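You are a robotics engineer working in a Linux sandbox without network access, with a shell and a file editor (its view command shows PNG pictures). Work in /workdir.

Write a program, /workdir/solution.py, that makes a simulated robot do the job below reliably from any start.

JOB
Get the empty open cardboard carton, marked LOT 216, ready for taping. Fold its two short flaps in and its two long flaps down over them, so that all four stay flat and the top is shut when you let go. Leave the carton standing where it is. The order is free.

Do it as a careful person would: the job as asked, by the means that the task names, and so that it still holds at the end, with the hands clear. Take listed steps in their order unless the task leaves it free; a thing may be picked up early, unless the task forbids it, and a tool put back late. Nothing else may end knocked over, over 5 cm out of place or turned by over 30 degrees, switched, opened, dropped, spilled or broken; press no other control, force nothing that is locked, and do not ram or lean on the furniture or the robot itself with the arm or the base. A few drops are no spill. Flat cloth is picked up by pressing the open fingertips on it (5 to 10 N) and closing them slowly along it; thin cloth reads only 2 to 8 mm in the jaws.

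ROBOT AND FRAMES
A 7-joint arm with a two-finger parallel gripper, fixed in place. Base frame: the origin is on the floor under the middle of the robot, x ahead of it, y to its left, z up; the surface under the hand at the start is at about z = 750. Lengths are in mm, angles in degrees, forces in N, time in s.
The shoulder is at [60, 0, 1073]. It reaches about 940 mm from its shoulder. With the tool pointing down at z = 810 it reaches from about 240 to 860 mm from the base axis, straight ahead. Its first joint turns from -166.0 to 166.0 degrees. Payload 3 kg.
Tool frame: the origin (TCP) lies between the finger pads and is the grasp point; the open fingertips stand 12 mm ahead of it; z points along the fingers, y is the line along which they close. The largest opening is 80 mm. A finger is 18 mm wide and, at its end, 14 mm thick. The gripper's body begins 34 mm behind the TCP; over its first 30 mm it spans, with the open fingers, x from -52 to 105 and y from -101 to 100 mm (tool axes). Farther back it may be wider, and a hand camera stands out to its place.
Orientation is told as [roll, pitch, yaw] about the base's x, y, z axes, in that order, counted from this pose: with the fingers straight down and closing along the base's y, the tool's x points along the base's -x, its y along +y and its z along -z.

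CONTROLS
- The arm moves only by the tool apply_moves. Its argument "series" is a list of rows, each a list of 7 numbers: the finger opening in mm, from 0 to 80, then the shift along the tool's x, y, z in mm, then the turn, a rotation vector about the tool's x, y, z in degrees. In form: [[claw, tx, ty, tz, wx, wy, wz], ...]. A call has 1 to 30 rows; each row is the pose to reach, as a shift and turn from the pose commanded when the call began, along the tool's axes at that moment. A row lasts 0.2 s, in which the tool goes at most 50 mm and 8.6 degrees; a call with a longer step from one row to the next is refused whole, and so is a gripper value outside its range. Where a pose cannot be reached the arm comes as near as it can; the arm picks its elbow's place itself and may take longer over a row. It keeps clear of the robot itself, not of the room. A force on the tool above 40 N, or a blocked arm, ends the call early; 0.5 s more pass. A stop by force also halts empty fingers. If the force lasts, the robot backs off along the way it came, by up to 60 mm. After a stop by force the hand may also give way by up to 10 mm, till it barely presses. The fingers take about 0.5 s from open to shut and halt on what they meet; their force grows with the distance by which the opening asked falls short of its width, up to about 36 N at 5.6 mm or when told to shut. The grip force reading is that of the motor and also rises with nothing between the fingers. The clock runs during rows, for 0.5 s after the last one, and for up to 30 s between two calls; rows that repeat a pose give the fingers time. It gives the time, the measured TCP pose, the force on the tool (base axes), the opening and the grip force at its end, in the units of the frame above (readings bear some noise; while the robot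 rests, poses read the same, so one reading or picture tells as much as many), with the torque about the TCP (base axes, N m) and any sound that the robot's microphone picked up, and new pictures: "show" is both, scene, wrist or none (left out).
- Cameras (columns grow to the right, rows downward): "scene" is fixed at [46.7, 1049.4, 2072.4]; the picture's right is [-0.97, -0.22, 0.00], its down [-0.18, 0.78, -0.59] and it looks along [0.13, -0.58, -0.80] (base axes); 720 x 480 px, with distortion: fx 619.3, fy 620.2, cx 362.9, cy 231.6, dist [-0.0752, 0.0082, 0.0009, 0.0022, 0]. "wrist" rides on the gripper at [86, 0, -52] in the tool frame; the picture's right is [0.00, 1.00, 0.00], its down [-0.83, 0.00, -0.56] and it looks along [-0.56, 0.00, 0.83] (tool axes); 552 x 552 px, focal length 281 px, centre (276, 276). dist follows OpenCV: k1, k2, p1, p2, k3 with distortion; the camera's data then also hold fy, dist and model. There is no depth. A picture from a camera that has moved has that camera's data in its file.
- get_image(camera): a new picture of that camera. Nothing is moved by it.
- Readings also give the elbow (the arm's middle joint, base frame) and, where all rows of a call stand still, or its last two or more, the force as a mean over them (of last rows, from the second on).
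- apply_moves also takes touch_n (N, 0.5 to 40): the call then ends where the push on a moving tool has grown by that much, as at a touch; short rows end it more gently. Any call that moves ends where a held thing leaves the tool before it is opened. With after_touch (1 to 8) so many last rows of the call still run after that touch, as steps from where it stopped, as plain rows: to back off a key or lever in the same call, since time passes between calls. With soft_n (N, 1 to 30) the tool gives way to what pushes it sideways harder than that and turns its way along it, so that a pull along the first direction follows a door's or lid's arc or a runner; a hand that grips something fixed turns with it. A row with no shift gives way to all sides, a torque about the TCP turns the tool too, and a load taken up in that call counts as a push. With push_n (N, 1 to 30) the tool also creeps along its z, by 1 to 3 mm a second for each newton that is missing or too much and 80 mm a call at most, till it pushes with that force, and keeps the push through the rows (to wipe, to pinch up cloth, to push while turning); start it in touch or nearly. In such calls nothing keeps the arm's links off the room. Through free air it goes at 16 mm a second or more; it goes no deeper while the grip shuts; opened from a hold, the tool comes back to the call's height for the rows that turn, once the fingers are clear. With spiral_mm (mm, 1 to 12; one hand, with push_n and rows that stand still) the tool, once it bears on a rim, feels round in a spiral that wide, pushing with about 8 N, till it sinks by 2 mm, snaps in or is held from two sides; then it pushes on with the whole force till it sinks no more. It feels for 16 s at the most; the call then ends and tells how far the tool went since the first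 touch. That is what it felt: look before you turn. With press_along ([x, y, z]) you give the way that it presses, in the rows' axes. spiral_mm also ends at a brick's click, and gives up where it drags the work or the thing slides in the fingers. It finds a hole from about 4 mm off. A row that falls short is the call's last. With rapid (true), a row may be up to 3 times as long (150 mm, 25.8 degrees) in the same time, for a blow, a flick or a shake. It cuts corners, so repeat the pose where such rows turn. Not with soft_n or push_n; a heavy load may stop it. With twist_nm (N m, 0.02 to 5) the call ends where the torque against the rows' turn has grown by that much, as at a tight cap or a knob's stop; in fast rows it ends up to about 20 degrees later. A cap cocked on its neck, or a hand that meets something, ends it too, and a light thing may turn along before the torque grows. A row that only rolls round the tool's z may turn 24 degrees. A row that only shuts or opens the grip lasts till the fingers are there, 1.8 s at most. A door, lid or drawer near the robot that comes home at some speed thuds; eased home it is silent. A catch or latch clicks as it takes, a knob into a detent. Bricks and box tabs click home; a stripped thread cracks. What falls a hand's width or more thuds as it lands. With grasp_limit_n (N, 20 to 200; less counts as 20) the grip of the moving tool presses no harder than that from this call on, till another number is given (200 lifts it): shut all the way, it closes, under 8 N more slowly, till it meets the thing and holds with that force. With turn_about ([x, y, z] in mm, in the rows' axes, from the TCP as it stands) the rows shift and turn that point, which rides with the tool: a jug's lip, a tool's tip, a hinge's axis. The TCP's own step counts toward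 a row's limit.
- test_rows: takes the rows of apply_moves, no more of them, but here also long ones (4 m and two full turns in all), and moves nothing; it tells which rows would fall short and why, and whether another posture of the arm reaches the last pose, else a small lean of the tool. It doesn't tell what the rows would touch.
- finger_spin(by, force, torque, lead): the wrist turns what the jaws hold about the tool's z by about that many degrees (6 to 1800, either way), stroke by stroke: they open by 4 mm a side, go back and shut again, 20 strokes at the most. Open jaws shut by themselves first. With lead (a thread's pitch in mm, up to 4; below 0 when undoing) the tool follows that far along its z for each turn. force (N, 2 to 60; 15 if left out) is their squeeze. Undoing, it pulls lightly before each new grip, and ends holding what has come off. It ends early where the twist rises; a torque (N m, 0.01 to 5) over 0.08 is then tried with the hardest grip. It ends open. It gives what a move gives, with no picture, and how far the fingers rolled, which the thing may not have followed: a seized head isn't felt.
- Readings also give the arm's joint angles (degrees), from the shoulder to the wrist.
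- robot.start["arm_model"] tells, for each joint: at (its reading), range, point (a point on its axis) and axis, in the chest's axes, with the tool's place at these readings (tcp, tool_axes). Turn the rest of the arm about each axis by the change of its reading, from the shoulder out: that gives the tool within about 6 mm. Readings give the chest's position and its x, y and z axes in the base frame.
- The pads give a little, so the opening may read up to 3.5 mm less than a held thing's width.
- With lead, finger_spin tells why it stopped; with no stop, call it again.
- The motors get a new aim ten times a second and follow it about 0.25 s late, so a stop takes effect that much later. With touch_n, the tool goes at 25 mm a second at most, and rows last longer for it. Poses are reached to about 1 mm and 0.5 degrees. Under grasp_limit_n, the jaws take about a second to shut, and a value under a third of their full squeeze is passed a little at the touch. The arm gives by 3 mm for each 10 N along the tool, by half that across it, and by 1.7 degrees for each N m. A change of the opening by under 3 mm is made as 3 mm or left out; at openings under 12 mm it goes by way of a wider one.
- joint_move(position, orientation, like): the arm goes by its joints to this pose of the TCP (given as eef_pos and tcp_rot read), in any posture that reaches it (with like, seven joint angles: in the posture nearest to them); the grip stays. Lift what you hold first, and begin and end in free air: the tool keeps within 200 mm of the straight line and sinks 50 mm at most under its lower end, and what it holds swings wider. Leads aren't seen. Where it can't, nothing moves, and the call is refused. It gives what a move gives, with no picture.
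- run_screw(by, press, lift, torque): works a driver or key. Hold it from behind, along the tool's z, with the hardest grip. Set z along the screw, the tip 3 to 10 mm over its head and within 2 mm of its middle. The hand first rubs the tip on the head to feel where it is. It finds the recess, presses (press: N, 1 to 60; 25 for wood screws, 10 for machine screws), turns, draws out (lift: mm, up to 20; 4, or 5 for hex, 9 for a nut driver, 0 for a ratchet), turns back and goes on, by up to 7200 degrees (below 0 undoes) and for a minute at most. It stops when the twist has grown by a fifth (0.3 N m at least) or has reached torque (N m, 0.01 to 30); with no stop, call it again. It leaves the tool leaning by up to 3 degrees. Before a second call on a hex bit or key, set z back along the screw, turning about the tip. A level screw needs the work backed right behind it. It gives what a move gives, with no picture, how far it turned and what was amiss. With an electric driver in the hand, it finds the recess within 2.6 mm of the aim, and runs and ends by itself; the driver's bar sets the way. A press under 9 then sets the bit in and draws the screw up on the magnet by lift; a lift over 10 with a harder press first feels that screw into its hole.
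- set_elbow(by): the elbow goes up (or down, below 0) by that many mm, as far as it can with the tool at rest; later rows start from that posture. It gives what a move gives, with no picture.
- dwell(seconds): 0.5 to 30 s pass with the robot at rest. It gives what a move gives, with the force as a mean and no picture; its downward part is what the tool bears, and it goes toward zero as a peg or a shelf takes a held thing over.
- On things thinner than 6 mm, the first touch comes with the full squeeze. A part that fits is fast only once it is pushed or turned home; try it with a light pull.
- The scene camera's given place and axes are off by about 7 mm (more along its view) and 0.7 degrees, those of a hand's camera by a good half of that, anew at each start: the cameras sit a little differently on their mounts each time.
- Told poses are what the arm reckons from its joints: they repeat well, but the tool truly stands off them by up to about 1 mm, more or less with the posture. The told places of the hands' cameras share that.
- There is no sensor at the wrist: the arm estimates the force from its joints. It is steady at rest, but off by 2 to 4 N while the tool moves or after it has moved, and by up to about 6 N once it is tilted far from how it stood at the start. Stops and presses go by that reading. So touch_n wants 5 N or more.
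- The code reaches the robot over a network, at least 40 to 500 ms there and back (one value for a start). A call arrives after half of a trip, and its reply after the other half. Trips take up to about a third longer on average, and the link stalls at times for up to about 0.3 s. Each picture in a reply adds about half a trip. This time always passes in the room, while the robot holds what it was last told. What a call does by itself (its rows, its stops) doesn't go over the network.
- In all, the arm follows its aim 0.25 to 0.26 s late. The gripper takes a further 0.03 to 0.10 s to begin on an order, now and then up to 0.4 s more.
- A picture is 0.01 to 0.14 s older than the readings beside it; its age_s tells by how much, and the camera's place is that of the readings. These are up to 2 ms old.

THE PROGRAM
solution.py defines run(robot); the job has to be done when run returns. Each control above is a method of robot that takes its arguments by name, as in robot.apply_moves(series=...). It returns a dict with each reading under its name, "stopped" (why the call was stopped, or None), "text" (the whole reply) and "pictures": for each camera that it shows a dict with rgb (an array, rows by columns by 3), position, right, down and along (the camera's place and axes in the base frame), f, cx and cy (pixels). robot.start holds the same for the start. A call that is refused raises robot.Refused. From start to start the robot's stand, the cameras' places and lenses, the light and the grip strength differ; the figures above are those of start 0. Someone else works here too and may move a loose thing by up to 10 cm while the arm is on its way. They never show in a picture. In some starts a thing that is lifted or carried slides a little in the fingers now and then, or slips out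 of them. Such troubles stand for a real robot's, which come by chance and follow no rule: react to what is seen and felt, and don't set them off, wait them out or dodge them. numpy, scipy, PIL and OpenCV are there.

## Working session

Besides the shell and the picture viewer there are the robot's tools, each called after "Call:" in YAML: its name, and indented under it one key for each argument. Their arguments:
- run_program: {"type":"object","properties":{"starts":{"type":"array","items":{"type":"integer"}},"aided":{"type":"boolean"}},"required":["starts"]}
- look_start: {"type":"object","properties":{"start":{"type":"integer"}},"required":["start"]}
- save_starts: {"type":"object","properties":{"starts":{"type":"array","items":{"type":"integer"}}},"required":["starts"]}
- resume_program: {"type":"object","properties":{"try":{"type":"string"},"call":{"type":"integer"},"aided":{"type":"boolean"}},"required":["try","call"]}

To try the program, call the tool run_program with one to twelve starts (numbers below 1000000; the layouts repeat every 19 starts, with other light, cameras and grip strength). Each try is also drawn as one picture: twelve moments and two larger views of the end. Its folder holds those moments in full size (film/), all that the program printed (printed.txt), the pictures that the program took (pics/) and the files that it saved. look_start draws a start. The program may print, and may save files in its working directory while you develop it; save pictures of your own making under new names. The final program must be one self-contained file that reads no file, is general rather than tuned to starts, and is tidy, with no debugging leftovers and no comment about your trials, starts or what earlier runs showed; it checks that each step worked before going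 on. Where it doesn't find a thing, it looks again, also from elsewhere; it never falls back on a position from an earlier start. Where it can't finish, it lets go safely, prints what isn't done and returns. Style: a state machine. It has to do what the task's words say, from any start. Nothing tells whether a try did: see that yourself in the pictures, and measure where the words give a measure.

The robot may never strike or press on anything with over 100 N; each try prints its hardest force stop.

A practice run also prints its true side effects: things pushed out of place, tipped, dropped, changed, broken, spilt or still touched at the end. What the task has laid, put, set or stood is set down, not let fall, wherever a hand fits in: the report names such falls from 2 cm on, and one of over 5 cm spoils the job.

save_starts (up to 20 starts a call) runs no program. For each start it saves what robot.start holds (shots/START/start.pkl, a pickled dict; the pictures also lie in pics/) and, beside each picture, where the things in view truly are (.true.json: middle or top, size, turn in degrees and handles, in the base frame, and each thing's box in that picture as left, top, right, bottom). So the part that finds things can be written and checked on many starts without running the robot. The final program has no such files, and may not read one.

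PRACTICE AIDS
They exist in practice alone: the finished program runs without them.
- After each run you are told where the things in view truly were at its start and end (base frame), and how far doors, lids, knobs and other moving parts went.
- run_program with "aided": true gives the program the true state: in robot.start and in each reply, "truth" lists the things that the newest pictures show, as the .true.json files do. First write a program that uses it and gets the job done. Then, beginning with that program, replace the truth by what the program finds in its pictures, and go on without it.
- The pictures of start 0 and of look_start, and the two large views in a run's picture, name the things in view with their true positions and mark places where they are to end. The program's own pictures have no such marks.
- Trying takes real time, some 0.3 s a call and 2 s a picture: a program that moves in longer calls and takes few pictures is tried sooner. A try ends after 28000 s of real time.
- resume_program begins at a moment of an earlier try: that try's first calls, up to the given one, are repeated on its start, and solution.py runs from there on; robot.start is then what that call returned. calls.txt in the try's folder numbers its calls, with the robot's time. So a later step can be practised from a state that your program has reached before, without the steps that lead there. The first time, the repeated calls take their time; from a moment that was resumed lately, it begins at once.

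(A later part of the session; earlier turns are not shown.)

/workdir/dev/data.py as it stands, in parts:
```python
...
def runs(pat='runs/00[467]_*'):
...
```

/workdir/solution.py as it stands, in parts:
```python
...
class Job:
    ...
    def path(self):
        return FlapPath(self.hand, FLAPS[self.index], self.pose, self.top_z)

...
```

```bash
cd /workdir && cp solution.py dev/sol_v1.py && cat -n solution.py
```

```text
     1	"""Shut the open carton: short flaps in, long flaps down over them.
     2	
     3	The carton's place and the angle of each flap come from fitting its outline to
     4	the edges in the pictures; the height of its rim is felt. The shut fingers push
     5	each flap round its crease. A short flap has no stop under it and jams the long
     6	ones while it stands proud, so it is brought exactly level with the rim.
     7	
     8	Lengths are in mm and angles in degrees. A flap at 0 lies flat, at 90 it stands
     9	upright. A carton pose is (x, y, z, yaw) of the middle of its opening.
    10	"""
    11	from collections import namedtuple
    12	from enum import Enum, auto
    13	
    14	import cv2
    15	import numpy as np
    16	from scipy.ndimage import map_coordinates
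    17	from scipy.optimize import minimize
    18	from scipy.spatial.distance import cdist
    19	from scipy.spatial.transform import Rotation
    20	
    21	UP = np.array([0.0, 0.0, 1.0])
    22	
    23	# The carton (47 x 24 x 25 cm), measured between the middles of its card.
    24	LENGTH, WIDTH, HEIGHT, CARD = 470.0, 237.0, 244.0, 4.0
    25	Flap = namedtuple("Flap", "name out offset span length lift")
    26	FLAPS = (
    27	    Flap("first short flap", np.array([1.0, 0, 0]), LENGTH / 2, WIDTH - 2 * CARD, 116.0, 0.0),
    28	    Flap("second short flap", np.array([-1.0, 0, 0]), LENGTH / 2, WIDTH - 2 * CARD, 116.0, 0.0),
    29	    Flap("first long flap", np.array([0, 1.0, 0]), WIDTH / 2, LENGTH, 118.0, CARD),
    30	    Flap("second long flap", np.array([0, -1.0, 0]), WIDTH / 2, LENGTH, 118.0, CARD),
    31	)
    32	SHORT, LONG = (0, 1), (2, 3)
    33	OPEN_ANGLE = 120.0      # first guess for a flap that has not been measured yet
    34	FLAT_WITHIN = 5.0       # a flap seen this near to 0 counts as flat
    35	
    36	# Seeing.
    37	BENCH_Z = 750.0         # rough height of the bench, where the search starts
    38	SEARCH_RADIUS = 850.0   # round the shoulder
    39	GOOD_MATCH = 0.55       # share of the outline that has to lie on edges
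    40	EDGE_CONTRAST = 0.02    # slope of log brightness per pixel that counts as half an edge
    41	SHIFT_LIMIT = 12.0      # the carton has moved if its corners are off by more
    42	
    43	# The hand.
    44	FINGERS_DOWN = np.diag([-1.0, 1.0, -1.0])
    45	TIP_AHEAD = 12.0        # fingertips ahead of the TCP
    46	FINGER_HALF = 9.0       # half the width of a finger
    47	UPRIGHT_REACH = 660.0   # farther from the shoulder's axis than this, the hand leans out
    48	OVERLAP = 20.0          # the fingers bear on a flap this far from its free edge
    49	GAP = 26.0              # they come down this far beside it
    50	CLEAR_HEIGHT = 155.0    # over the rim; clears upright flaps
    51	VIEW_HEIGHT = 380.0     # over the rim; the hand camera sees the whole carton
    52	VIEW_BACK = 130.0
    53	TOUCH_N, GUARD_N = 5.0, 12.0
    54	FEEL_RANGE = 22.0       # how far the rim may be from where it was seen
    55	MAX_ATTEMPTS = 4        # for each flap
    56	MAX_STEPS = 120
    57	
    58	
    59	# ---------------------------------------------------------------- geometry
    60	
    61	def turn_z(yaw):
    62	    cos, sin = np.cos(np.radians(yaw)), np.sin(np.radians(yaw))
    63	    return np.array([[cos, -sin, 0], [sin, cos, 0], [0, 0, 1]])
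    64	
    65	
    66	def heading(vector):
    67	    return np.degrees(np.arctan2(vector[1], vector[0]))
    68	
    69	
    70	def shift_between(pose, other):
    71	    """How far the carton's corners lie apart, at most, in two poses."""
    72	    swing = np.radians(abs(pose[3] - other[3])) * np.hypot(LENGTH, WIDTH) / 2
    73	    return np.linalg.norm(pose[:2] - other[:2]) + swing
    74	
    75	
    76	def disc(centre, radius, step):
    77	    """A level grid of points within a radius of the centre."""
    78	    ticks = step * np.arange(-(radius // step), radius // step + 1)
    79	    return centre + np.array([[x, y, 0] for x in ticks for y in ticks if np.hypot(x, y) <= radius])
    80	
    81	
    82	def panels_of(angles):
    83	    """Both faces of each flap and wall, as a corner and two sides, in the carton's frame."""
    84	    panels = []
    85	    for flap, angle in zip(FLAPS, np.radians(angles)):
    86	        along = np.cross(UP, flap.out)
    87	        crease = flap.out * flap.offset + UP * flap.lift
    88	        leaf = (UP * np.sin(angle) - flap.out * np.cos(angle)) * flap.length
    89	        normal = UP * np.cos(angle) + flap.out * np.sin(angle)
    90	        for face in (-CARD / 2, CARD / 2):
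    91	            span = along * flap.span
    92	            panels.append((crease + normal * face - span / 2, span, leaf))
    93	            span = along * (LENGTH + WIDTH - 2 * flap.offset + 2 * face)
    94	            panels.append((crease + flap.out * face - span / 2, span, -UP * (HEIGHT + flap.lift)))
    95	    return np.array(panels)
    96	
    97	
    98	def outline(panels, spacing):
    99	    """Points along the panels' edges, and the edge's direction at each."""
   100	    corner, first, second = panels.transpose(1, 0, 2)
   101	    starts = np.vstack([corner, corner, corner + second, corner + first])
   102	    runs = np.vstack([first, second, first, second])
   103	    sizes = np.linalg.norm(runs, axis=1)
   104	    counts = np.ceil(sizes / spacing).astype(int)
   105	    edge = np.repeat(np.arange(len(runs)), counts)
   106	    share = (np.arange(len(edge)) - (np.cumsum(counts) - counts)[edge] + 0.5) / counts[edge]
   107	    return starts[edge] + share[:, None] * runs[edge], (runs / sizes[:, None])[edge]
   108	
   109	
   110	def unhidden(points, panels, eye):
   111	    """Which points have no panel between them and the eye."""
   112	    corner, first, second = panels.transpose(1, 0, 2)
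   113	    rays = eye - points
   114	    rays /= np.linalg.norm(rays, axis=1, keepdims=True)
   115	
   116	    def offset(axes):
   117	        return points @ axes.T - (corner * axes).sum(1)
   118	
   119	    normal = np.cross(first, second)
   120	    reach = -offset(normal) / (rays @ normal.T + 1e-9)
   121	    blocked = reach > 0.5
   122	    for side in (first, second):
   123	        share = (offset(side) + reach * (rays @ side.T)) / (side * side).sum(1)
   124	        blocked &= (share > 0) & (share < 1)
   125	    return ~blocked.any(axis=1)
   126	
   127	
   128	# ------------------------------------------------------------------ seeing
   129	
   130	class View:
   131	    """A picture with its camera, against which carton poses are scored."""
   132	
   133	    def __init__(self, picture):
   134	        self.eye = np.asarray(picture["position"], float)
   135	        self.axes = np.array([picture[key] for key in ("right", "down", "along")], float)
   136	        self.focal = np.array([picture["f"], picture.get("fy", picture["f"])], float)
   137	        self.centre = np.array([picture["cx"], picture["cy"]], float) - 0.5
   138	        self.dist = np.asarray(picture.get("dist", np.zeros(5)), float)
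   139	        image = np.log(cv2.GaussianBlur(np.float32(picture["rgb"]), (0, 0), 0.9) + 20)
   140	        gx, gy = (cv2.Sobel(image, -1, *order, scale=1 / 8) for order in ((1, 0), (0, 1)))
   141	        xx, yy, xy = (gx * gx).mean(2), (gy * gy).mean(2), (gx * gy).mean(2)
   142	        # Edge direction as a doubled angle, so that light-dark and dark-light agree.
   143	        field = np.dstack([yy - xx, -2 * xy]) / (xx + yy + EDGE_CONTRAST ** 2)[..., None]
   144	        self.fields = {blur: cv2.GaussianBlur(field, (0, 0), blur) for blur in (5, 2, 1)}
   145	        self.size = image.shape[1::-1]
   146	
   147	    def project(self, points):
   148	        local = (points - self.eye) @ self.axes.T
   149	        depth = np.maximum(local[..., 2], 1.0)
   150	        x, y = (np.clip(local[..., k] / depth, -1.5, 1.5) for k in (0, 1))
   151	        k1, k2, p1, p2, k3 = self.dist
   152	        r2 = x * x + y * y
   153	        radial = 1 + r2 * (k1 + r2 * (k2 + r2 * k3))
   154	        bent = np.stack([x * radial + 2 * p1 * x * y + p2 * (r2 + 2 * x * x),
   155	                         y * radial + 2 * p2 * x * y + p1 * (r2 + 2 * y * y)], -1)
   156	        return bent * self.focal + self.centre
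   157	
   158	    def framed(self, points):
   159	        pixels = self.project(points)
   160	        return ((pixels >= 0) & (pixels < self.size)).all(-1)
   161	
   162	    def support(self, place, yaw, edges, blur):
   163	        """For each outline point, from -1 to 1: how well an edge in the picture runs along it."""
   164	        points, directions = (part @ turn_z(yaw).T for part in edges)
   165	        pixels = self.project(points + place)
   166	        dx, dy = np.moveaxis(self.project(points + place + directions) - pixels, -1, 0)
   167	        where = [pixels[..., 1], pixels[..., 0]]
   168	        cos, sin = (map_coordinates(self.fields[blur][..., k], where, order=1) for k in (0, 1))
   169	        return (cos * (dx * dx - dy * dy) + sin * 2 * dx * dy) / (dx * dx + dy * dy + 1e-3)
   170	
   171	    def visible_edges(self, pose, angles):
   172	        panels = panels_of(angles)
   173	        points, directions = outline(panels, 10)
   174	        turn = turn_z(pose[3])
   175	        keep = unhidden(points, panels, (self.eye - pose[:3]) @ turn)
   176	        keep &= self.framed(points @ turn.T + pose[:3])
   177	        return points[keep], directions[keep]
   178	
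   179	    def match(self, pose, angles):
   180	        """Mean support of the visible outline; low too where little of it is in the picture."""
   181	        values = self.support(pose[:3], pose[3], self.visible_edges(pose, angles), 1)
   182	        return values.sum() / max(len(values), 400)
   183	
   184	    def evidence(self, pose, angles):
   185	        """Support summed over the outline's length in the picture, each line counted once."""
   186	        edges = self.visible_edges(pose, angles)
   187	        pixels = self.project(edges[0] @ turn_z(pose[3]).T + pose[:3])
   188	        crowding = np.exp(-cdist(pixels, pixels, "sqeuclidean") / 50).sum(1)
   189	        return ((self.support(pose[:3], pose[3], edges, 1) - 0.3) / crowding).sum()
   190	
   191	    def refine(self, pose, angles):
   192	        for blur in self.fields:
   193	            edges = self.visible_edges(pose, angles)
   194	            if len(edges[0]) == 0:
   195	                break
   196	            simplex = pose + blur * np.vstack([np.zeros(4), np.diag([2, 2, 2, 0.5])])
   197	            pose = minimize(lambda p: -self.support(p[:3], p[3], edges, blur).mean(), pose,
   198	                            method="Nelder-Mead",
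   199	                            options={"initial_simplex": simplex, "xatol": 0.1 * blur, "fatol": 1e-3}).x
   200	        return pose
   201	
   202	    def search(self, places, yaws, angles, candidates):
   203	        """The best match and its pose, starting from the likeliest of these places and yaws."""
   204	        places = places[self.framed(places)]
   205	        if len(places) == 0:
   206	            return 0.0, None
   207	        points, directions = outline(panels_of(angles)[np.arange(16) % 4 == 0], 40)
   208	        scores = np.array([self.support(places[:, None], yaw, (points, directions), 5).mean(1)
   209	                           for yaw in yaws])
   210	        found = []
   211	        for _ in range(candidates):
   212	            row, column = np.unravel_index(scores.argmax(), scores.shape)
   213	            pose = self.refine(np.append(places[column], yaws[row]), angles)
   214	            found.append((self.match(pose, angles), pose))
   215	            near = np.linalg.norm(places - places[column], axis=1) < 40
   216	            scores[np.ix_(abs(yaws - yaws[row]) < 12, near)] = -1
   217	        return max(found, key=lambda item: item[0])
   218	
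   219	    def search_near(self, pose, angles):
   220	        return self.search(disc(pose[:3], 135, 15), pose[3] + np.arange(-32, 33, 4), angles, 3)
   221	
   222	
   223	def read_angle(sightings, angles, index):
   224	    """The angle of one flap that best explains all (view, pose) pairs."""
   225	    def best_of(choices):
   226	        guesses = np.tile(angles, (len(choices), 1))
   227	        guesses[:, index] = choices
   228	        totals = [sum(view.evidence(pose, guess) for view, pose in sightings) for guess in guesses]
   229	        return choices[np.argmax(totals)]
   230	
   231	    rough = best_of(np.arange(-30.0 if index in SHORT else 0.0, 160.0, 3.0))
   232	    return best_of(rough + np.arange(-2.0, 2.1, 1.0))
   233	
   234	
   235	# ------------------------------------------------------------------ moving
   236	
   237	class Hand:
   238	    """Moves the tip of the shut fingers through waypoints (tip position, yaw)."""
   239	
   240	    def __init__(self, robot):
   241	        self.robot = robot
   242	        self.reading = robot.start
   243	        self.shoulder = np.add(robot.start["chest position"], robot.start["arm_model"]["point"][0])
   244	
   245	    @property
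   246	    def axes(self):
   247	        return Rotation.from_euler("xyz", self.reading["tcp_rot"], degrees=True).as_matrix() @ FINGERS_DOWN
   248	
   249	    @property
   250	    def tip(self):
   251	        return np.asarray(self.reading["eef_pos"], float) + TIP_AHEAD * self.axes[:, 2]
   252	
   253	    @property
   254	    def yaw(self):
   255	        return self.reading["tcp_rot"][2]
   256	
   257	    def facing(self, direction, place):
   258	        """The yaw along this direction or against it that looks away from the shoulder."""
   259	        away = (place - self.shoulder)[:2] @ direction[:2] >= 0
   260	        return heading(direction if away else -direction)
   261	
   262	    def _pose(self, tip, yaw):
   263	        outward = (tip - self.shoulder) * [1, 1, 0]
   264	        radius = np.linalg.norm(outward)
   265	        lean = np.clip((radius - UPRIGHT_REACH) / 4, 0, 35)
   266	        tilt = Rotation.from_rotvec(np.cross(outward / radius, UP) * lean, degrees=True)
   267	        axes = tilt.as_matrix() @ turn_z(yaw) @ FINGERS_DOWN
   268	        return tip - TIP_AHEAD * axes[:, 2], axes
   269	
   270	    def _steps(self, waypoints, step):
   271	        steps = []
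   272	        place, axes = np.asarray(self.reading["eef_pos"], float), self.axes
   273	        for waypoint in waypoints:
   274	            goal, goal_axes = self._pose(*waypoint)
   275	            turn = Rotation.from_matrix(axes.T @ goal_axes).as_rotvec(degrees=True)
   276	            count = int(max(np.linalg.norm(goal - place) / step, np.linalg.norm(turn) / 7)) + 1
   277	            for share in np.arange(1, count + 1) / count:
   278	                steps.append((place + share * (goal - place),
   279	                              axes @ Rotation.from_rotvec(share * turn, degrees=True).as_matrix()))
   280	            place, axes = goal, goal_axes
   281	        return steps
   282	
   283	    def move(self, waypoints, step=40.0, **options):
   284	        """Follow the waypoints by this step a row; True if the last one was reached."""
   285	        steps = self._steps(waypoints, step)
   286	        for first in range(0, len(steps), 30):
   287	            part = steps[first:first + 30]
   288	            place, axes = np.asarray(self.reading["eef_pos"], float), self.axes
   289	            rows = [[0.0, *(axes.T @ (goal - place)).tolist(),
   290	                     *Rotation.from_matrix(axes.T @ goal_axes).as_rotvec(degrees=True).tolist()]
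   291	                    for goal, goal_axes in part]
   292	            self.reading = self.robot.apply_moves(series=rows, **options)
   293	            if self.reading["stopped"] or np.linalg.norm(part[-1][0] - self.reading["eef_pos"]) > 5:
   294	                return False
   295	        return True
   296	
   297	    def rise_to(self, height):
   298	        if self.tip[2] < height:
   299	            self.move([(np.append(self.tip[:2], height), self.yaw)], step=25)
   300	
   301	    def touch_down(self, waypoint):
   302	        """Sink slowly toward the waypoint; the tip's height at a touch, or None."""
   303	        self.move([waypoint], step=1.5, touch_n=TOUCH_N)
   304	        return self.tip[2] if self.reading["stopped"] else None
   305	
   306	    def look(self, camera):
   307	        return View(self.robot.get_image(camera=camera)["pictures"][camera])
   308	
   309	
   310	class FlapPath:
   311	    """Waypoints for the fingers round one flap's crease, their flat side toward the flap."""
   312	
   313	    def __init__(self, hand, flap, pose, rim_z):
   314	        self.length = flap.length
   315	        self.out = turn_z(pose[3]) @ flap.out
   316	        self.crease = np.append(pose[:2], rim_z + flap.lift) + self.out * flap.offset
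   317	        self.yaw = hand.facing(self.out, self.crease)
   318	
   319	    def point(self, outward, height):
   320	        return self.crease + outward * self.out + height * UP, self.yaw
   321	
   322	    def at(self, angle, gap=0.0):
   323	        """The fingers hold the flap at this angle, or stand off it by a gap."""
   324	        cos, sin = np.cos(np.radians(angle)), np.sin(np.radians(angle))
   325	        off = CARD / 2 + gap
   326	        if angle >= 90:
   327	            return self.point(FINGER_HALF + off - self.length * cos, self.length * sin - OVERLAP)
   328	        radius = self.length - OVERLAP
   329	        return self.point(FINGER_HALF + off * sin - radius * cos, radius * sin + off * cos)
   330	
   331	    def arc(self, start, end):
   332	        return [self.at(angle) for angle in np.linspace(start, end, int(abs(start - end) / 10) + 2)]
   333	
   334	    def above(self, waypoint):
   335	        return np.append(waypoint[0][:2], self.crease[2] + CLEAR_HEIGHT), self.yaw
   336	
   337	
   338	# ----------------------------------------------------------------- the job
   339	
   340	class State(Enum):
   341	    FIND = auto()
   342	    LOOK_ELSEWHERE = auto()
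   343	    SURVEY = auto()
   344	    CHOOSE = auto()
   345	    APPROACH = auto()
   346	    FEEL_RIM = auto()
   347	    SWING = auto()
   348	    LAY_FLAT = auto()
   349	    DONE = auto()
   350	    GIVE_UP = auto()
   351	
   352	
   353	class Job:
   354	    """The state machine; each state's method returns the next state."""
   355	
   356	    def __init__(self, robot):
   357	        self.robot = robot
   358	        self.hand = Hand(robot)
   359	        self.pose = None            # the carton as the hand camera sees it
   360	        self.scene_pose = None      # the carton as the scene camera sees it
   361	        self.rim_z = None           # as felt
   362	        self.angles = np.full(len(FLAPS), OPEN_ANGLE)
   363	        self.index = None           # the flap in work
   364	        self.attempts = [0] * len(FLAPS)
   365	        self.lookouts = [0.0, 45.0, 90.0, -45.0, -90.0]
   366	        self.watching = True
   367	        self.trouble = "too many steps were needed"
   368	
   369	    def run(self):
   370	        handlers = {
   371	            State.FIND: self.find, State.LOOK_ELSEWHERE: self.look_elsewhere,
   372	            State.SURVEY: self.survey, State.CHOOSE: self.choose,
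   373	            State.APPROACH: self.approach, State.FEEL_RIM: self.feel_rim,
   374	            State.SWING: self.swing, State.LAY_FLAT: self.lay_flat,
   375	        }
   376	        state = State.FIND
   377	        for _ in range(MAX_STEPS):
   378	            if state not in handlers:
   379	                break
   380	            try:
   381	                state = handlers[state]()
   382	            except self.robot.Refused as refusal:
   383	                state = self.fail(f"the robot refused a call ({refusal})")
   384	        if state is State.DONE:
   385	            print("The carton is shut: all four flaps lie flat.")
   386	        else:
   387	            self.give_up()
   388	
   389	    @property
   390	    def top_z(self):
   391	        if self.rim_z is not None:
   392	            return self.rim_z
   393	        return BENCH_Z + HEIGHT if self.pose is None else self.pose[2]
   394	
   395	    @property
   396	    def path(self):
   397	        return FlapPath(self.hand, FLAPS[self.index], self.pose, self.top_z)
   398	
   399	    def unfolded(self):
   400	        return [index for index, angle in enumerate(self.angles) if abs(angle) > FLAT_WITHIN]
   401	
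   402	    def carton_moved(self):
   403	        """Whether the scene camera clearly shows the carton off its place."""
   404	        if self.scene_pose is None or not self.watching:
   405	            return False
   406	        view = self.hand.look("scene")
   407	        match, pose = view.search_near(self.scene_pose, self.angles)
   408	        clearly = match > max(0.4, view.match(self.scene_pose, self.angles) + 0.12)
   409	        if clearly and shift_between(pose, self.scene_pose) > SHIFT_LIMIT:
   410	            self.watching = False   # till the hand camera bears it out
   411	            return True
   412	        return False
   413	
   414	    def fail(self, trouble):
   415	        self.trouble = trouble
   416	        return State.GIVE_UP
   417	
   418	    def give_up(self):
   419	        try:
   420	            self.hand.rise_to(self.top_z + CLEAR_HEIGHT)
   421	        except self.robot.Refused:
   422	            print("The hand could not be lifted clear.")
   423	        left = ", ".join(FLAPS[index].name for index in self.unfolded())
   424	        print(f"Not done: {self.trouble}. Not flat: {left or 'none, but not confirmed'}.")
   425	
   426	    def find(self):
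   427	        """Search everywhere in reach, at bench height, for the carton."""
   428	        places = disc(np.append(self.hand.shoulder[:2], self.top_z), SEARCH_RADIUS, 20)
   429	        yaws = np.arange(-90, 90, 5) + (0.0 if self.pose is None else self.pose[3])
   430	        for camera in ("scene", "wrist"):
   431	            match, pose = self.hand.look(camera).search(places, yaws, self.angles, 6)
   432	            if match >= GOOD_MATCH:
   433	                self.pose = pose
   434	                return State.SURVEY
   435	        return State.LOOK_ELSEWHERE
   436	
   437	    def look_elsewhere(self):
   438	        """Swing the raised hand round the shoulder to the nearest lookout not yet used."""
   439	        if not self.lookouts:
   440	            return self.fail("the carton was not found")
   441	        now = heading(self.hand.tip - self.hand.shoulder)
   442	        bearing = min(self.lookouts, key=lambda lookout: abs(lookout - now))
   443	        self.lookouts.remove(bearing)
   444	        centre = np.append(self.hand.shoulder[:2], self.top_z + VIEW_HEIGHT)
   445	        self.hand.rise_to(self.top_z + CLEAR_HEIGHT)
   446	        self.hand.move([(centre + turn_z(yaw) @ [380, 0, 0], yaw) for yaw in np.linspace(now, bearing, 6)])
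   447	        return State.FIND
   448	
   449	    def survey(self):
   450	        """From above, measure where the carton stands and how its flaps lie."""
   451	        yaw = self.hand.facing(turn_z(self.pose[3])[:, 1], self.pose[:3])
   452	        middle = np.append(self.pose[:2], self.top_z)
   453	        self.hand.rise_to(self.top_z + CLEAR_HEIGHT)
   454	        self.hand.move([(middle + turn_z(yaw) @ [-VIEW_BACK, 0, VIEW_HEIGHT], yaw)])
   455	
   456	        wrist = self.hand.look("wrist")
   457	        match, pose = wrist.search_near(self.pose, self.angles)
   458	        if match < GOOD_MATCH:
   459	            return State.LOOK_ELSEWHERE
   460	        shift = shift_between(pose, self.pose)
   461	        self.pose = pose
   462	        self.watching |= shift > SHIFT_LIMIT / 2
   463	        if shift > 40:
   464	            return State.SURVEY
   465	
   466	        scene = self.hand.look("scene")
   467	        match, scene_pose = scene.search_near(pose, self.angles)
   468	        self.scene_pose = scene_pose if match >= GOOD_MATCH else None
   469	        sightings = [(wrist, pose)] + ([] if self.scene_pose is None else [(scene, scene_pose)])
   470	        short_flaps_in_view = min(self.angles[list(LONG)]) > 80
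   471	        for index in (SHORT + LONG if short_flaps_in_view else LONG):
   472	            self.angles[index] = read_angle(sightings, self.angles, index)
   473	        print("Flaps at", self.angles.round().tolist(), "degrees.")
   474	        return State.CHOOSE
   475	
   476	    def choose(self):
   477	        """Take the next flap that is not flat, the short ones first."""
   478	        if not self.unfolded():
   479	            return State.DONE
   480	        index = self.unfolded()[0]
   481	        if self.angles[index] < 0:
   482	            return self.fail(f"the {FLAPS[index].name} hangs into the carton")
   483	        if self.attempts[index] == MAX_ATTEMPTS:
   484	            return self.fail(f"the {FLAPS[index].name} would not go flat")
   485	        self.attempts[index] += 1
   486	        self.watching |= index != self.index
   487	        self.index = index
   488	        return State.APPROACH
   489	
   490	    def approach(self):
   491	        """Bring the fingers down beside the flap's outer face."""
   492	        beside = self.path.at(self.angles[self.index], GAP)
   493	        if not self.hand.move([self.path.above(beside)]) or self.carton_moved():
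   494	            return State.SURVEY
   495	        if not self.hand.move([beside], step=5, touch_n=GUARD_N):
   496	            return State.SURVEY
   497	        return State.FEEL_RIM if self.rim_z is None else State.SWING
   498	
   499	    def push_to(self, angle):
   500	        """Turn the flap down to this angle; True if nothing was in the way."""
   501	        start = self.angles[self.index]
   502	        if start <= angle:
   503	            return True
   504	        self.angles[self.index] = angle
   505	        return self.hand.move(self.path.arc(start, angle), step=5, touch_n=GUARD_N)
   506	
   507	    def feel_rim(self):
   508	        """Stand the flap upright and touch its top edge till two touches agree."""
   509	        if self.angles[self.index] < 85:
   510	            return self.fail("no flap stands up to feel the rim's height by")
   511	        if not self.push_to(90):
   512	            return State.SURVEY
   513	        path = self.path
   514	        beside = FINGER_HALF + GAP / 2
   515	        high, low = path.length + FEEL_RANGE, path.length - FEEL_RANGE
   516	        self.hand.move([path.at(90, GAP / 2), path.point(beside, high), path.point(0, high)], step=20)
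   517	        heights = []
   518	        while len(heights) < 2 or abs(heights[-1] - heights[-2]) > 0.8:
   519	            height = self.hand.touch_down(path.point(0, low))
   520	            if height is None or len(heights) == 5:
   521	                return State.SURVEY
   522	            heights.append(height)
   523	            self.hand.rise_to(height + 5)
   524	        self.rim_z = np.mean(heights[-2:]) - path.length - FLAPS[self.index].lift
   525	        print("RIM", heights, self.rim_z)
   526	        path = self.path
   527	        self.hand.move([path.point(beside, path.length + 5), path.at(90, GAP / 2)], step=20)
   528	        return State.SWING
   529	
   530	    def swing(self):
   531	        """Turn the flap in, making sure half-way that the carton is not dragged along."""
   532	        if not self.push_to(60) or self.carton_moved() or not self.push_to(8):
   533	            return State.SURVEY
   534	        return State.LAY_FLAT
   535	
   536	    def lay_flat(self):
   537	        """Ease a short flap level with the rim, or a long one down till it bears on the short ones."""
   538	        if self.index in SHORT:
   539	            self.hand.move([self.path.at(-0.3)], step=1.5, touch_n=GUARD_N)
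   540	        else:
   541	            self.hand.touch_down(self.path.at(-3))
   542	        self.angles[self.index] = 0.0
   543	        return State.SURVEY
   544	
   545	
   546	def run(robot):
   547	    Job(robot).run()
```

```bash
cd /workdir && ls -R runs/008_start23 | head -60; cat runs/008_start23/printed.txt; cat dev/data.py; cat dev/t5.py
```

```text
runs/008_start23:
calls.txt
film
film.png
pics
printed.txt
solution.py

runs/008_start23/film:
00_0s.png
01_7s.png
02_22s.png
03_36s.png
04_48s.png
05_55s.png
06_73s.png
07_84s.png
08_95s.png
09_107s.png
10_121s.png
11_132s.png

runs/008_start23/pics:
000_scene.json
000_scene.png
000_wrist.json
000_wrist.png
001_scene.json
001_scene.png
004_wrist.json
004_wrist.png
005_scene.json
005_scene.png
008_scene.json
008_scene.png
021_scene.json
021_scene.png
028_wrist.json
028_wrist.png
029_scene.json
029_scene.png
032_scene.json
032_scene.png
037_scene.json
037_scene.png
044_wrist.json
044_wrist.png
045_scene.json
045_scene.png
048_scene.json
048_scene.png
053_scene.json
053_scene.png
059_wrist.json
059_wrist.png
060_scene.json
060_scene.png
062_scene.json
062_scene.png
067_scene.json
Flaps at [120.0, 120.0, 120.0, 120.0] degrees.
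RIM [np.float64(1110.3000182770404), np.float64(1110.3000182770404)] 994.3000182770404
Flaps at [-2.0, 120.0, 120.0, 120.0] degrees.
Flaps at [-2.0, -2.0, 120.0, 120.0] degrees.
Flaps at [-2.0, -2.0, 0.0, 120.0] degrees.
Flaps at [-2.0, -2.0, 1.0, 0.0] degrees.
The carton is shut: all four flaps lie flat.
import pickle,glob,json,numpy as np
def truth_state(tr,prev):
    """pose (x,y,z,yaw), angles in FLAPS order"""
    pose,ang=prev[0].copy(),prev[1].copy()
    lo=[np.array(t['pivot']) for t in tr if t['name'].startswith('long')]
    car=[t for t in tr if t['name']=='empty carton']
    if len(lo)==2:
        C=(lo[0]+lo[1])/2; d=lo[1]-lo[0]; pose=np.array([C[0],C[1],994,np.degrees(np.arctan2(d[1],d[0]))-90])
    if car: pose=np.array(car[0]['centre'][:2]+[994,car[0]['yaw']],float)
    y=np.radians(pose[3]); u=np.array([np.cos(y),np.sin(y),0]); v=np.array([-np.sin(y),np.cos(y),0])
    for t in tr:
        if 'flap' in t['name']:
            d=np.array(t['pivot'])-pose[:3]
            i=(0 if d@u>0 else 1) if t['name'][0]=='s' else (2 if d@v>0 else 3)
            ang[i]=t['now']
    return pose,ang
def runs(pat='runs/00[467]_*'):
    for d in sorted(glob.glob(pat)):
        try: L=pickle.load(open(d+'/log.pkl','rb'))
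        except FileNotFoundError: continue
        st=(np.zeros(4),np.full(4,120.))
        out=[]
        for tag,o in L:
            st=truth_state(o['truth'],st); out.append((tag,o,st[0],st[1]))
        yield d,out
import sys,time; sys.path.insert(0,'dev'); sys.path.insert(0,'.')
from solution import *; from data import *
np.set_printoptions(precision=1,suppress=True,linewidth=200)
for s in range(19):
    d=pickle.load(open(f'shots/{s}/start.pkl','rb'))
    tp,ta=truth_state(json.load(open(f'shots/{s}/pics/000_scene.true.json'))['things'],(np.zeros(4),np.zeros(4)))
    line=f'{s}'
    for cam in ('scene','wrist'):
        t=time.time()
        v=View(d['pictures'][cam])
        m,p=v.search(disc(np.array([60,0,994.]),850,20),np.arange(-90,90,5.),np.full(4,120.),6)
        line+=f' | {cam} {time.time()-t:.1f}s {m:.2f} {p-tp} n={len(v.visible_edges(p,ta)[0])}'
    print(line)
```

View /workdir/runs/008_start23/film.png

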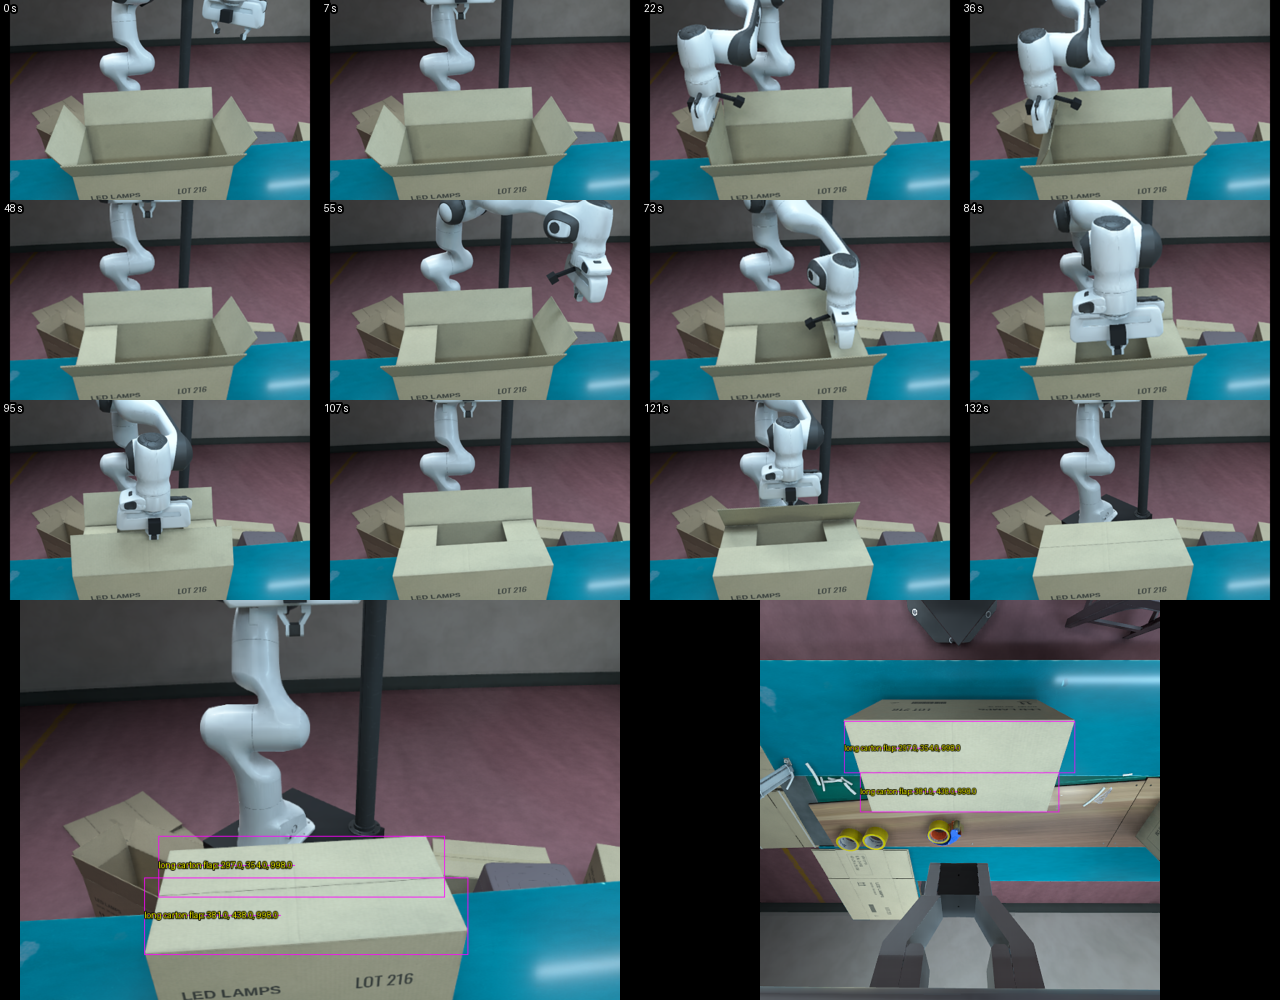

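```bash
cd /workdir && cat runs/008_start23/calls.txt; cat runs/008_start24/printed.txt runs/008_start25/printed.txt; ls runs
```

```text
1 0.1 s get_image
2 6.2 s apply_moves
3 6.3 s get_image
4 6.6 s get_image
5 13.1 s apply_moves
6 13.1 s get_image
7 17.0 s apply_moves
8 21.9 s apply_moves
9 23.7 s apply_moves
10 27.9 s apply_moves
11 28.7 s apply_moves
12 30.5 s apply_moves
13 31.2 s apply_moves
14 32.5 s apply_moves
15 36.1 s apply_moves
16 36.1 s get_image
17 40.8 s apply_moves
18 43.1 s apply_moves
19 45.1 s apply_moves
20 48.2 s apply_moves
21 48.3 s get_image
22 48.6 s get_image
23 54.7 s apply_moves
24 54.7 s get_image
25 58.6 s apply_moves
26 65.1 s apply_moves
27 65.8 s apply_moves
28 65.9 s get_image
29 70.5 s apply_moves
30 73.0 s apply_moves
31 75.0 s apply_moves
32 78.1 s apply_moves
33 78.2 s get_image
34 78.5 s get_image
35 83.6 s apply_moves
36 83.6 s get_image
37 87.5 s apply_moves
38 94.0 s apply_moves
39 94.8 s apply_moves
40 94.8 s get_image
41 99.4 s apply_moves
42 102.7 s apply_moves
43 104.4 s apply_moves
44 106.3 s apply_moves
45 106.4 s get_image
46 106.7 s get_image
47 109.5 s apply_moves
48 109.5 s get_image
49 113.3 s apply_moves
50 119.9 s apply_moves
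51 120.6 s apply_moves
52 120.7 s get_image
53 125.3 s apply_moves
54 128.3 s apply_moves
55 130.0 s apply_moves
56 131.9 s apply_moves
57 132.0 s get_image
58 132.3 s get_image
Flaps at [120.0, 121.0, 120.0, 120.0] degrees.
RIM [np.float64(1110.8001462157677), np.float64(1110.7000182770405)] 994.750082246404
Flaps at [-1.0, 121.0, 120.0, 120.0] degrees.
Flaps at [-3.0, -2.0, 120.0, 120.0] degrees.
Flaps at [-3.0, -2.0, 0.0, 120.0] degrees.
Flaps at [-3.0, -2.0, 1.0, 1.0] degrees.
The carton is shut: all four flaps lie flat.
Flaps at [119.0, 120.0, 121.0, 121.0] degrees.
RIM [np.float64(1110.5000182770405), np.float64(1110.4000182770405)] 994.4500182770405
Flaps at [1.0, 121.0, 122.0, 121.0] degrees.
Flaps at [0.0, -2.0, 122.0, 121.0] degrees.
Flaps at [0.0, -2.0, 0.0, 121.0] degrees.
Flaps at [0.0, -2.0, -1.0, 1.0] degrees.
The carton is shut: all four flaps lie flat.
002_start0
003_start1
004_start2
004_start3
004_start4
005_start2
006_start0
006_start1
006_start10
006_start11
006_start2
006_start5
006_start6
006_start7
006_start8
006_start9
007_start12
007_start13
007_start14
007_start15
007_start16
007_start17
007_start18
007_start19
007_start20
007_start22
008_start23
008_start24
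008_start25
```

```bash
cd /workdir && nproc && cat > dev/t6.py <<'EOF'
import sys,time; sys.path.insert(0,'dev'); sys.path.insert(0,'.')
from solution import *; from data import *
np.set_printoptions(precision=1,suppress=True,linewidth=200)
for d,out in runs('runs/007_start12'):
    for tag,o,p,a in out: print(tag,list(o['pictures']),p,a)
EOF
python dev/t6.py
```

```text
2
start ['scene', 'wrist'] [375.  431.5 994.  -45.2] [120.1 120.1 120.1 120.1]
survey0 ['scene', 'wrist'] [375.  431.5 994.  -45.2] [120.1 120.1 120.1 120.1]
s+ pre ['scene', 'wrist'] [375. 431. 994. -45.] [120.1 120.1 120.1 120.1]
s+ mid ['scene'] [375. 431. 994. -45.] [ 59.1 120.1 120.1 120.1]
s+ post ['scene', 'wrist'] [375.  431.5 994.  -45.2] [ -0.6 120.2 120.2 120.2]
s- pre ['scene', 'wrist'] [375. 431. 994. -45.] [ -0.6 120.2 120.2 120.2]
s- mid ['scene'] [375. 431. 994. -45.] [ -0.7  59.1 120.2 120.2]
s- post ['scene', 'wrist'] [375.  431.5 994.  -45.2] [ -0.8  -0.6 120.3 120.3]
l+ pre ['scene', 'wrist'] [375. 431. 994. -45.] [ -0.8  -0.6 120.3 120.3]
l+ mid ['scene'] [375. 431. 994. -45.] [ -0.9  -0.7  59.  120.3]
l+ post ['scene', 'wrist'] [375.  431.5 994.  -45.2] [ -1.   -0.8  -0.2 120.4]
l- pre ['scene', 'wrist'] [375. 431. 994. -45.] [ -1.   -0.8  -0.2 120.4]
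l- mid ['scene'] [375. 431. 994. -45.] [-1.1 -0.9 -0.2 59.2]
l- post ['scene', 'wrist'] [375.  431.5 994.  -45.2] [-1.1 -0.9 -0.2 -0.2]
```

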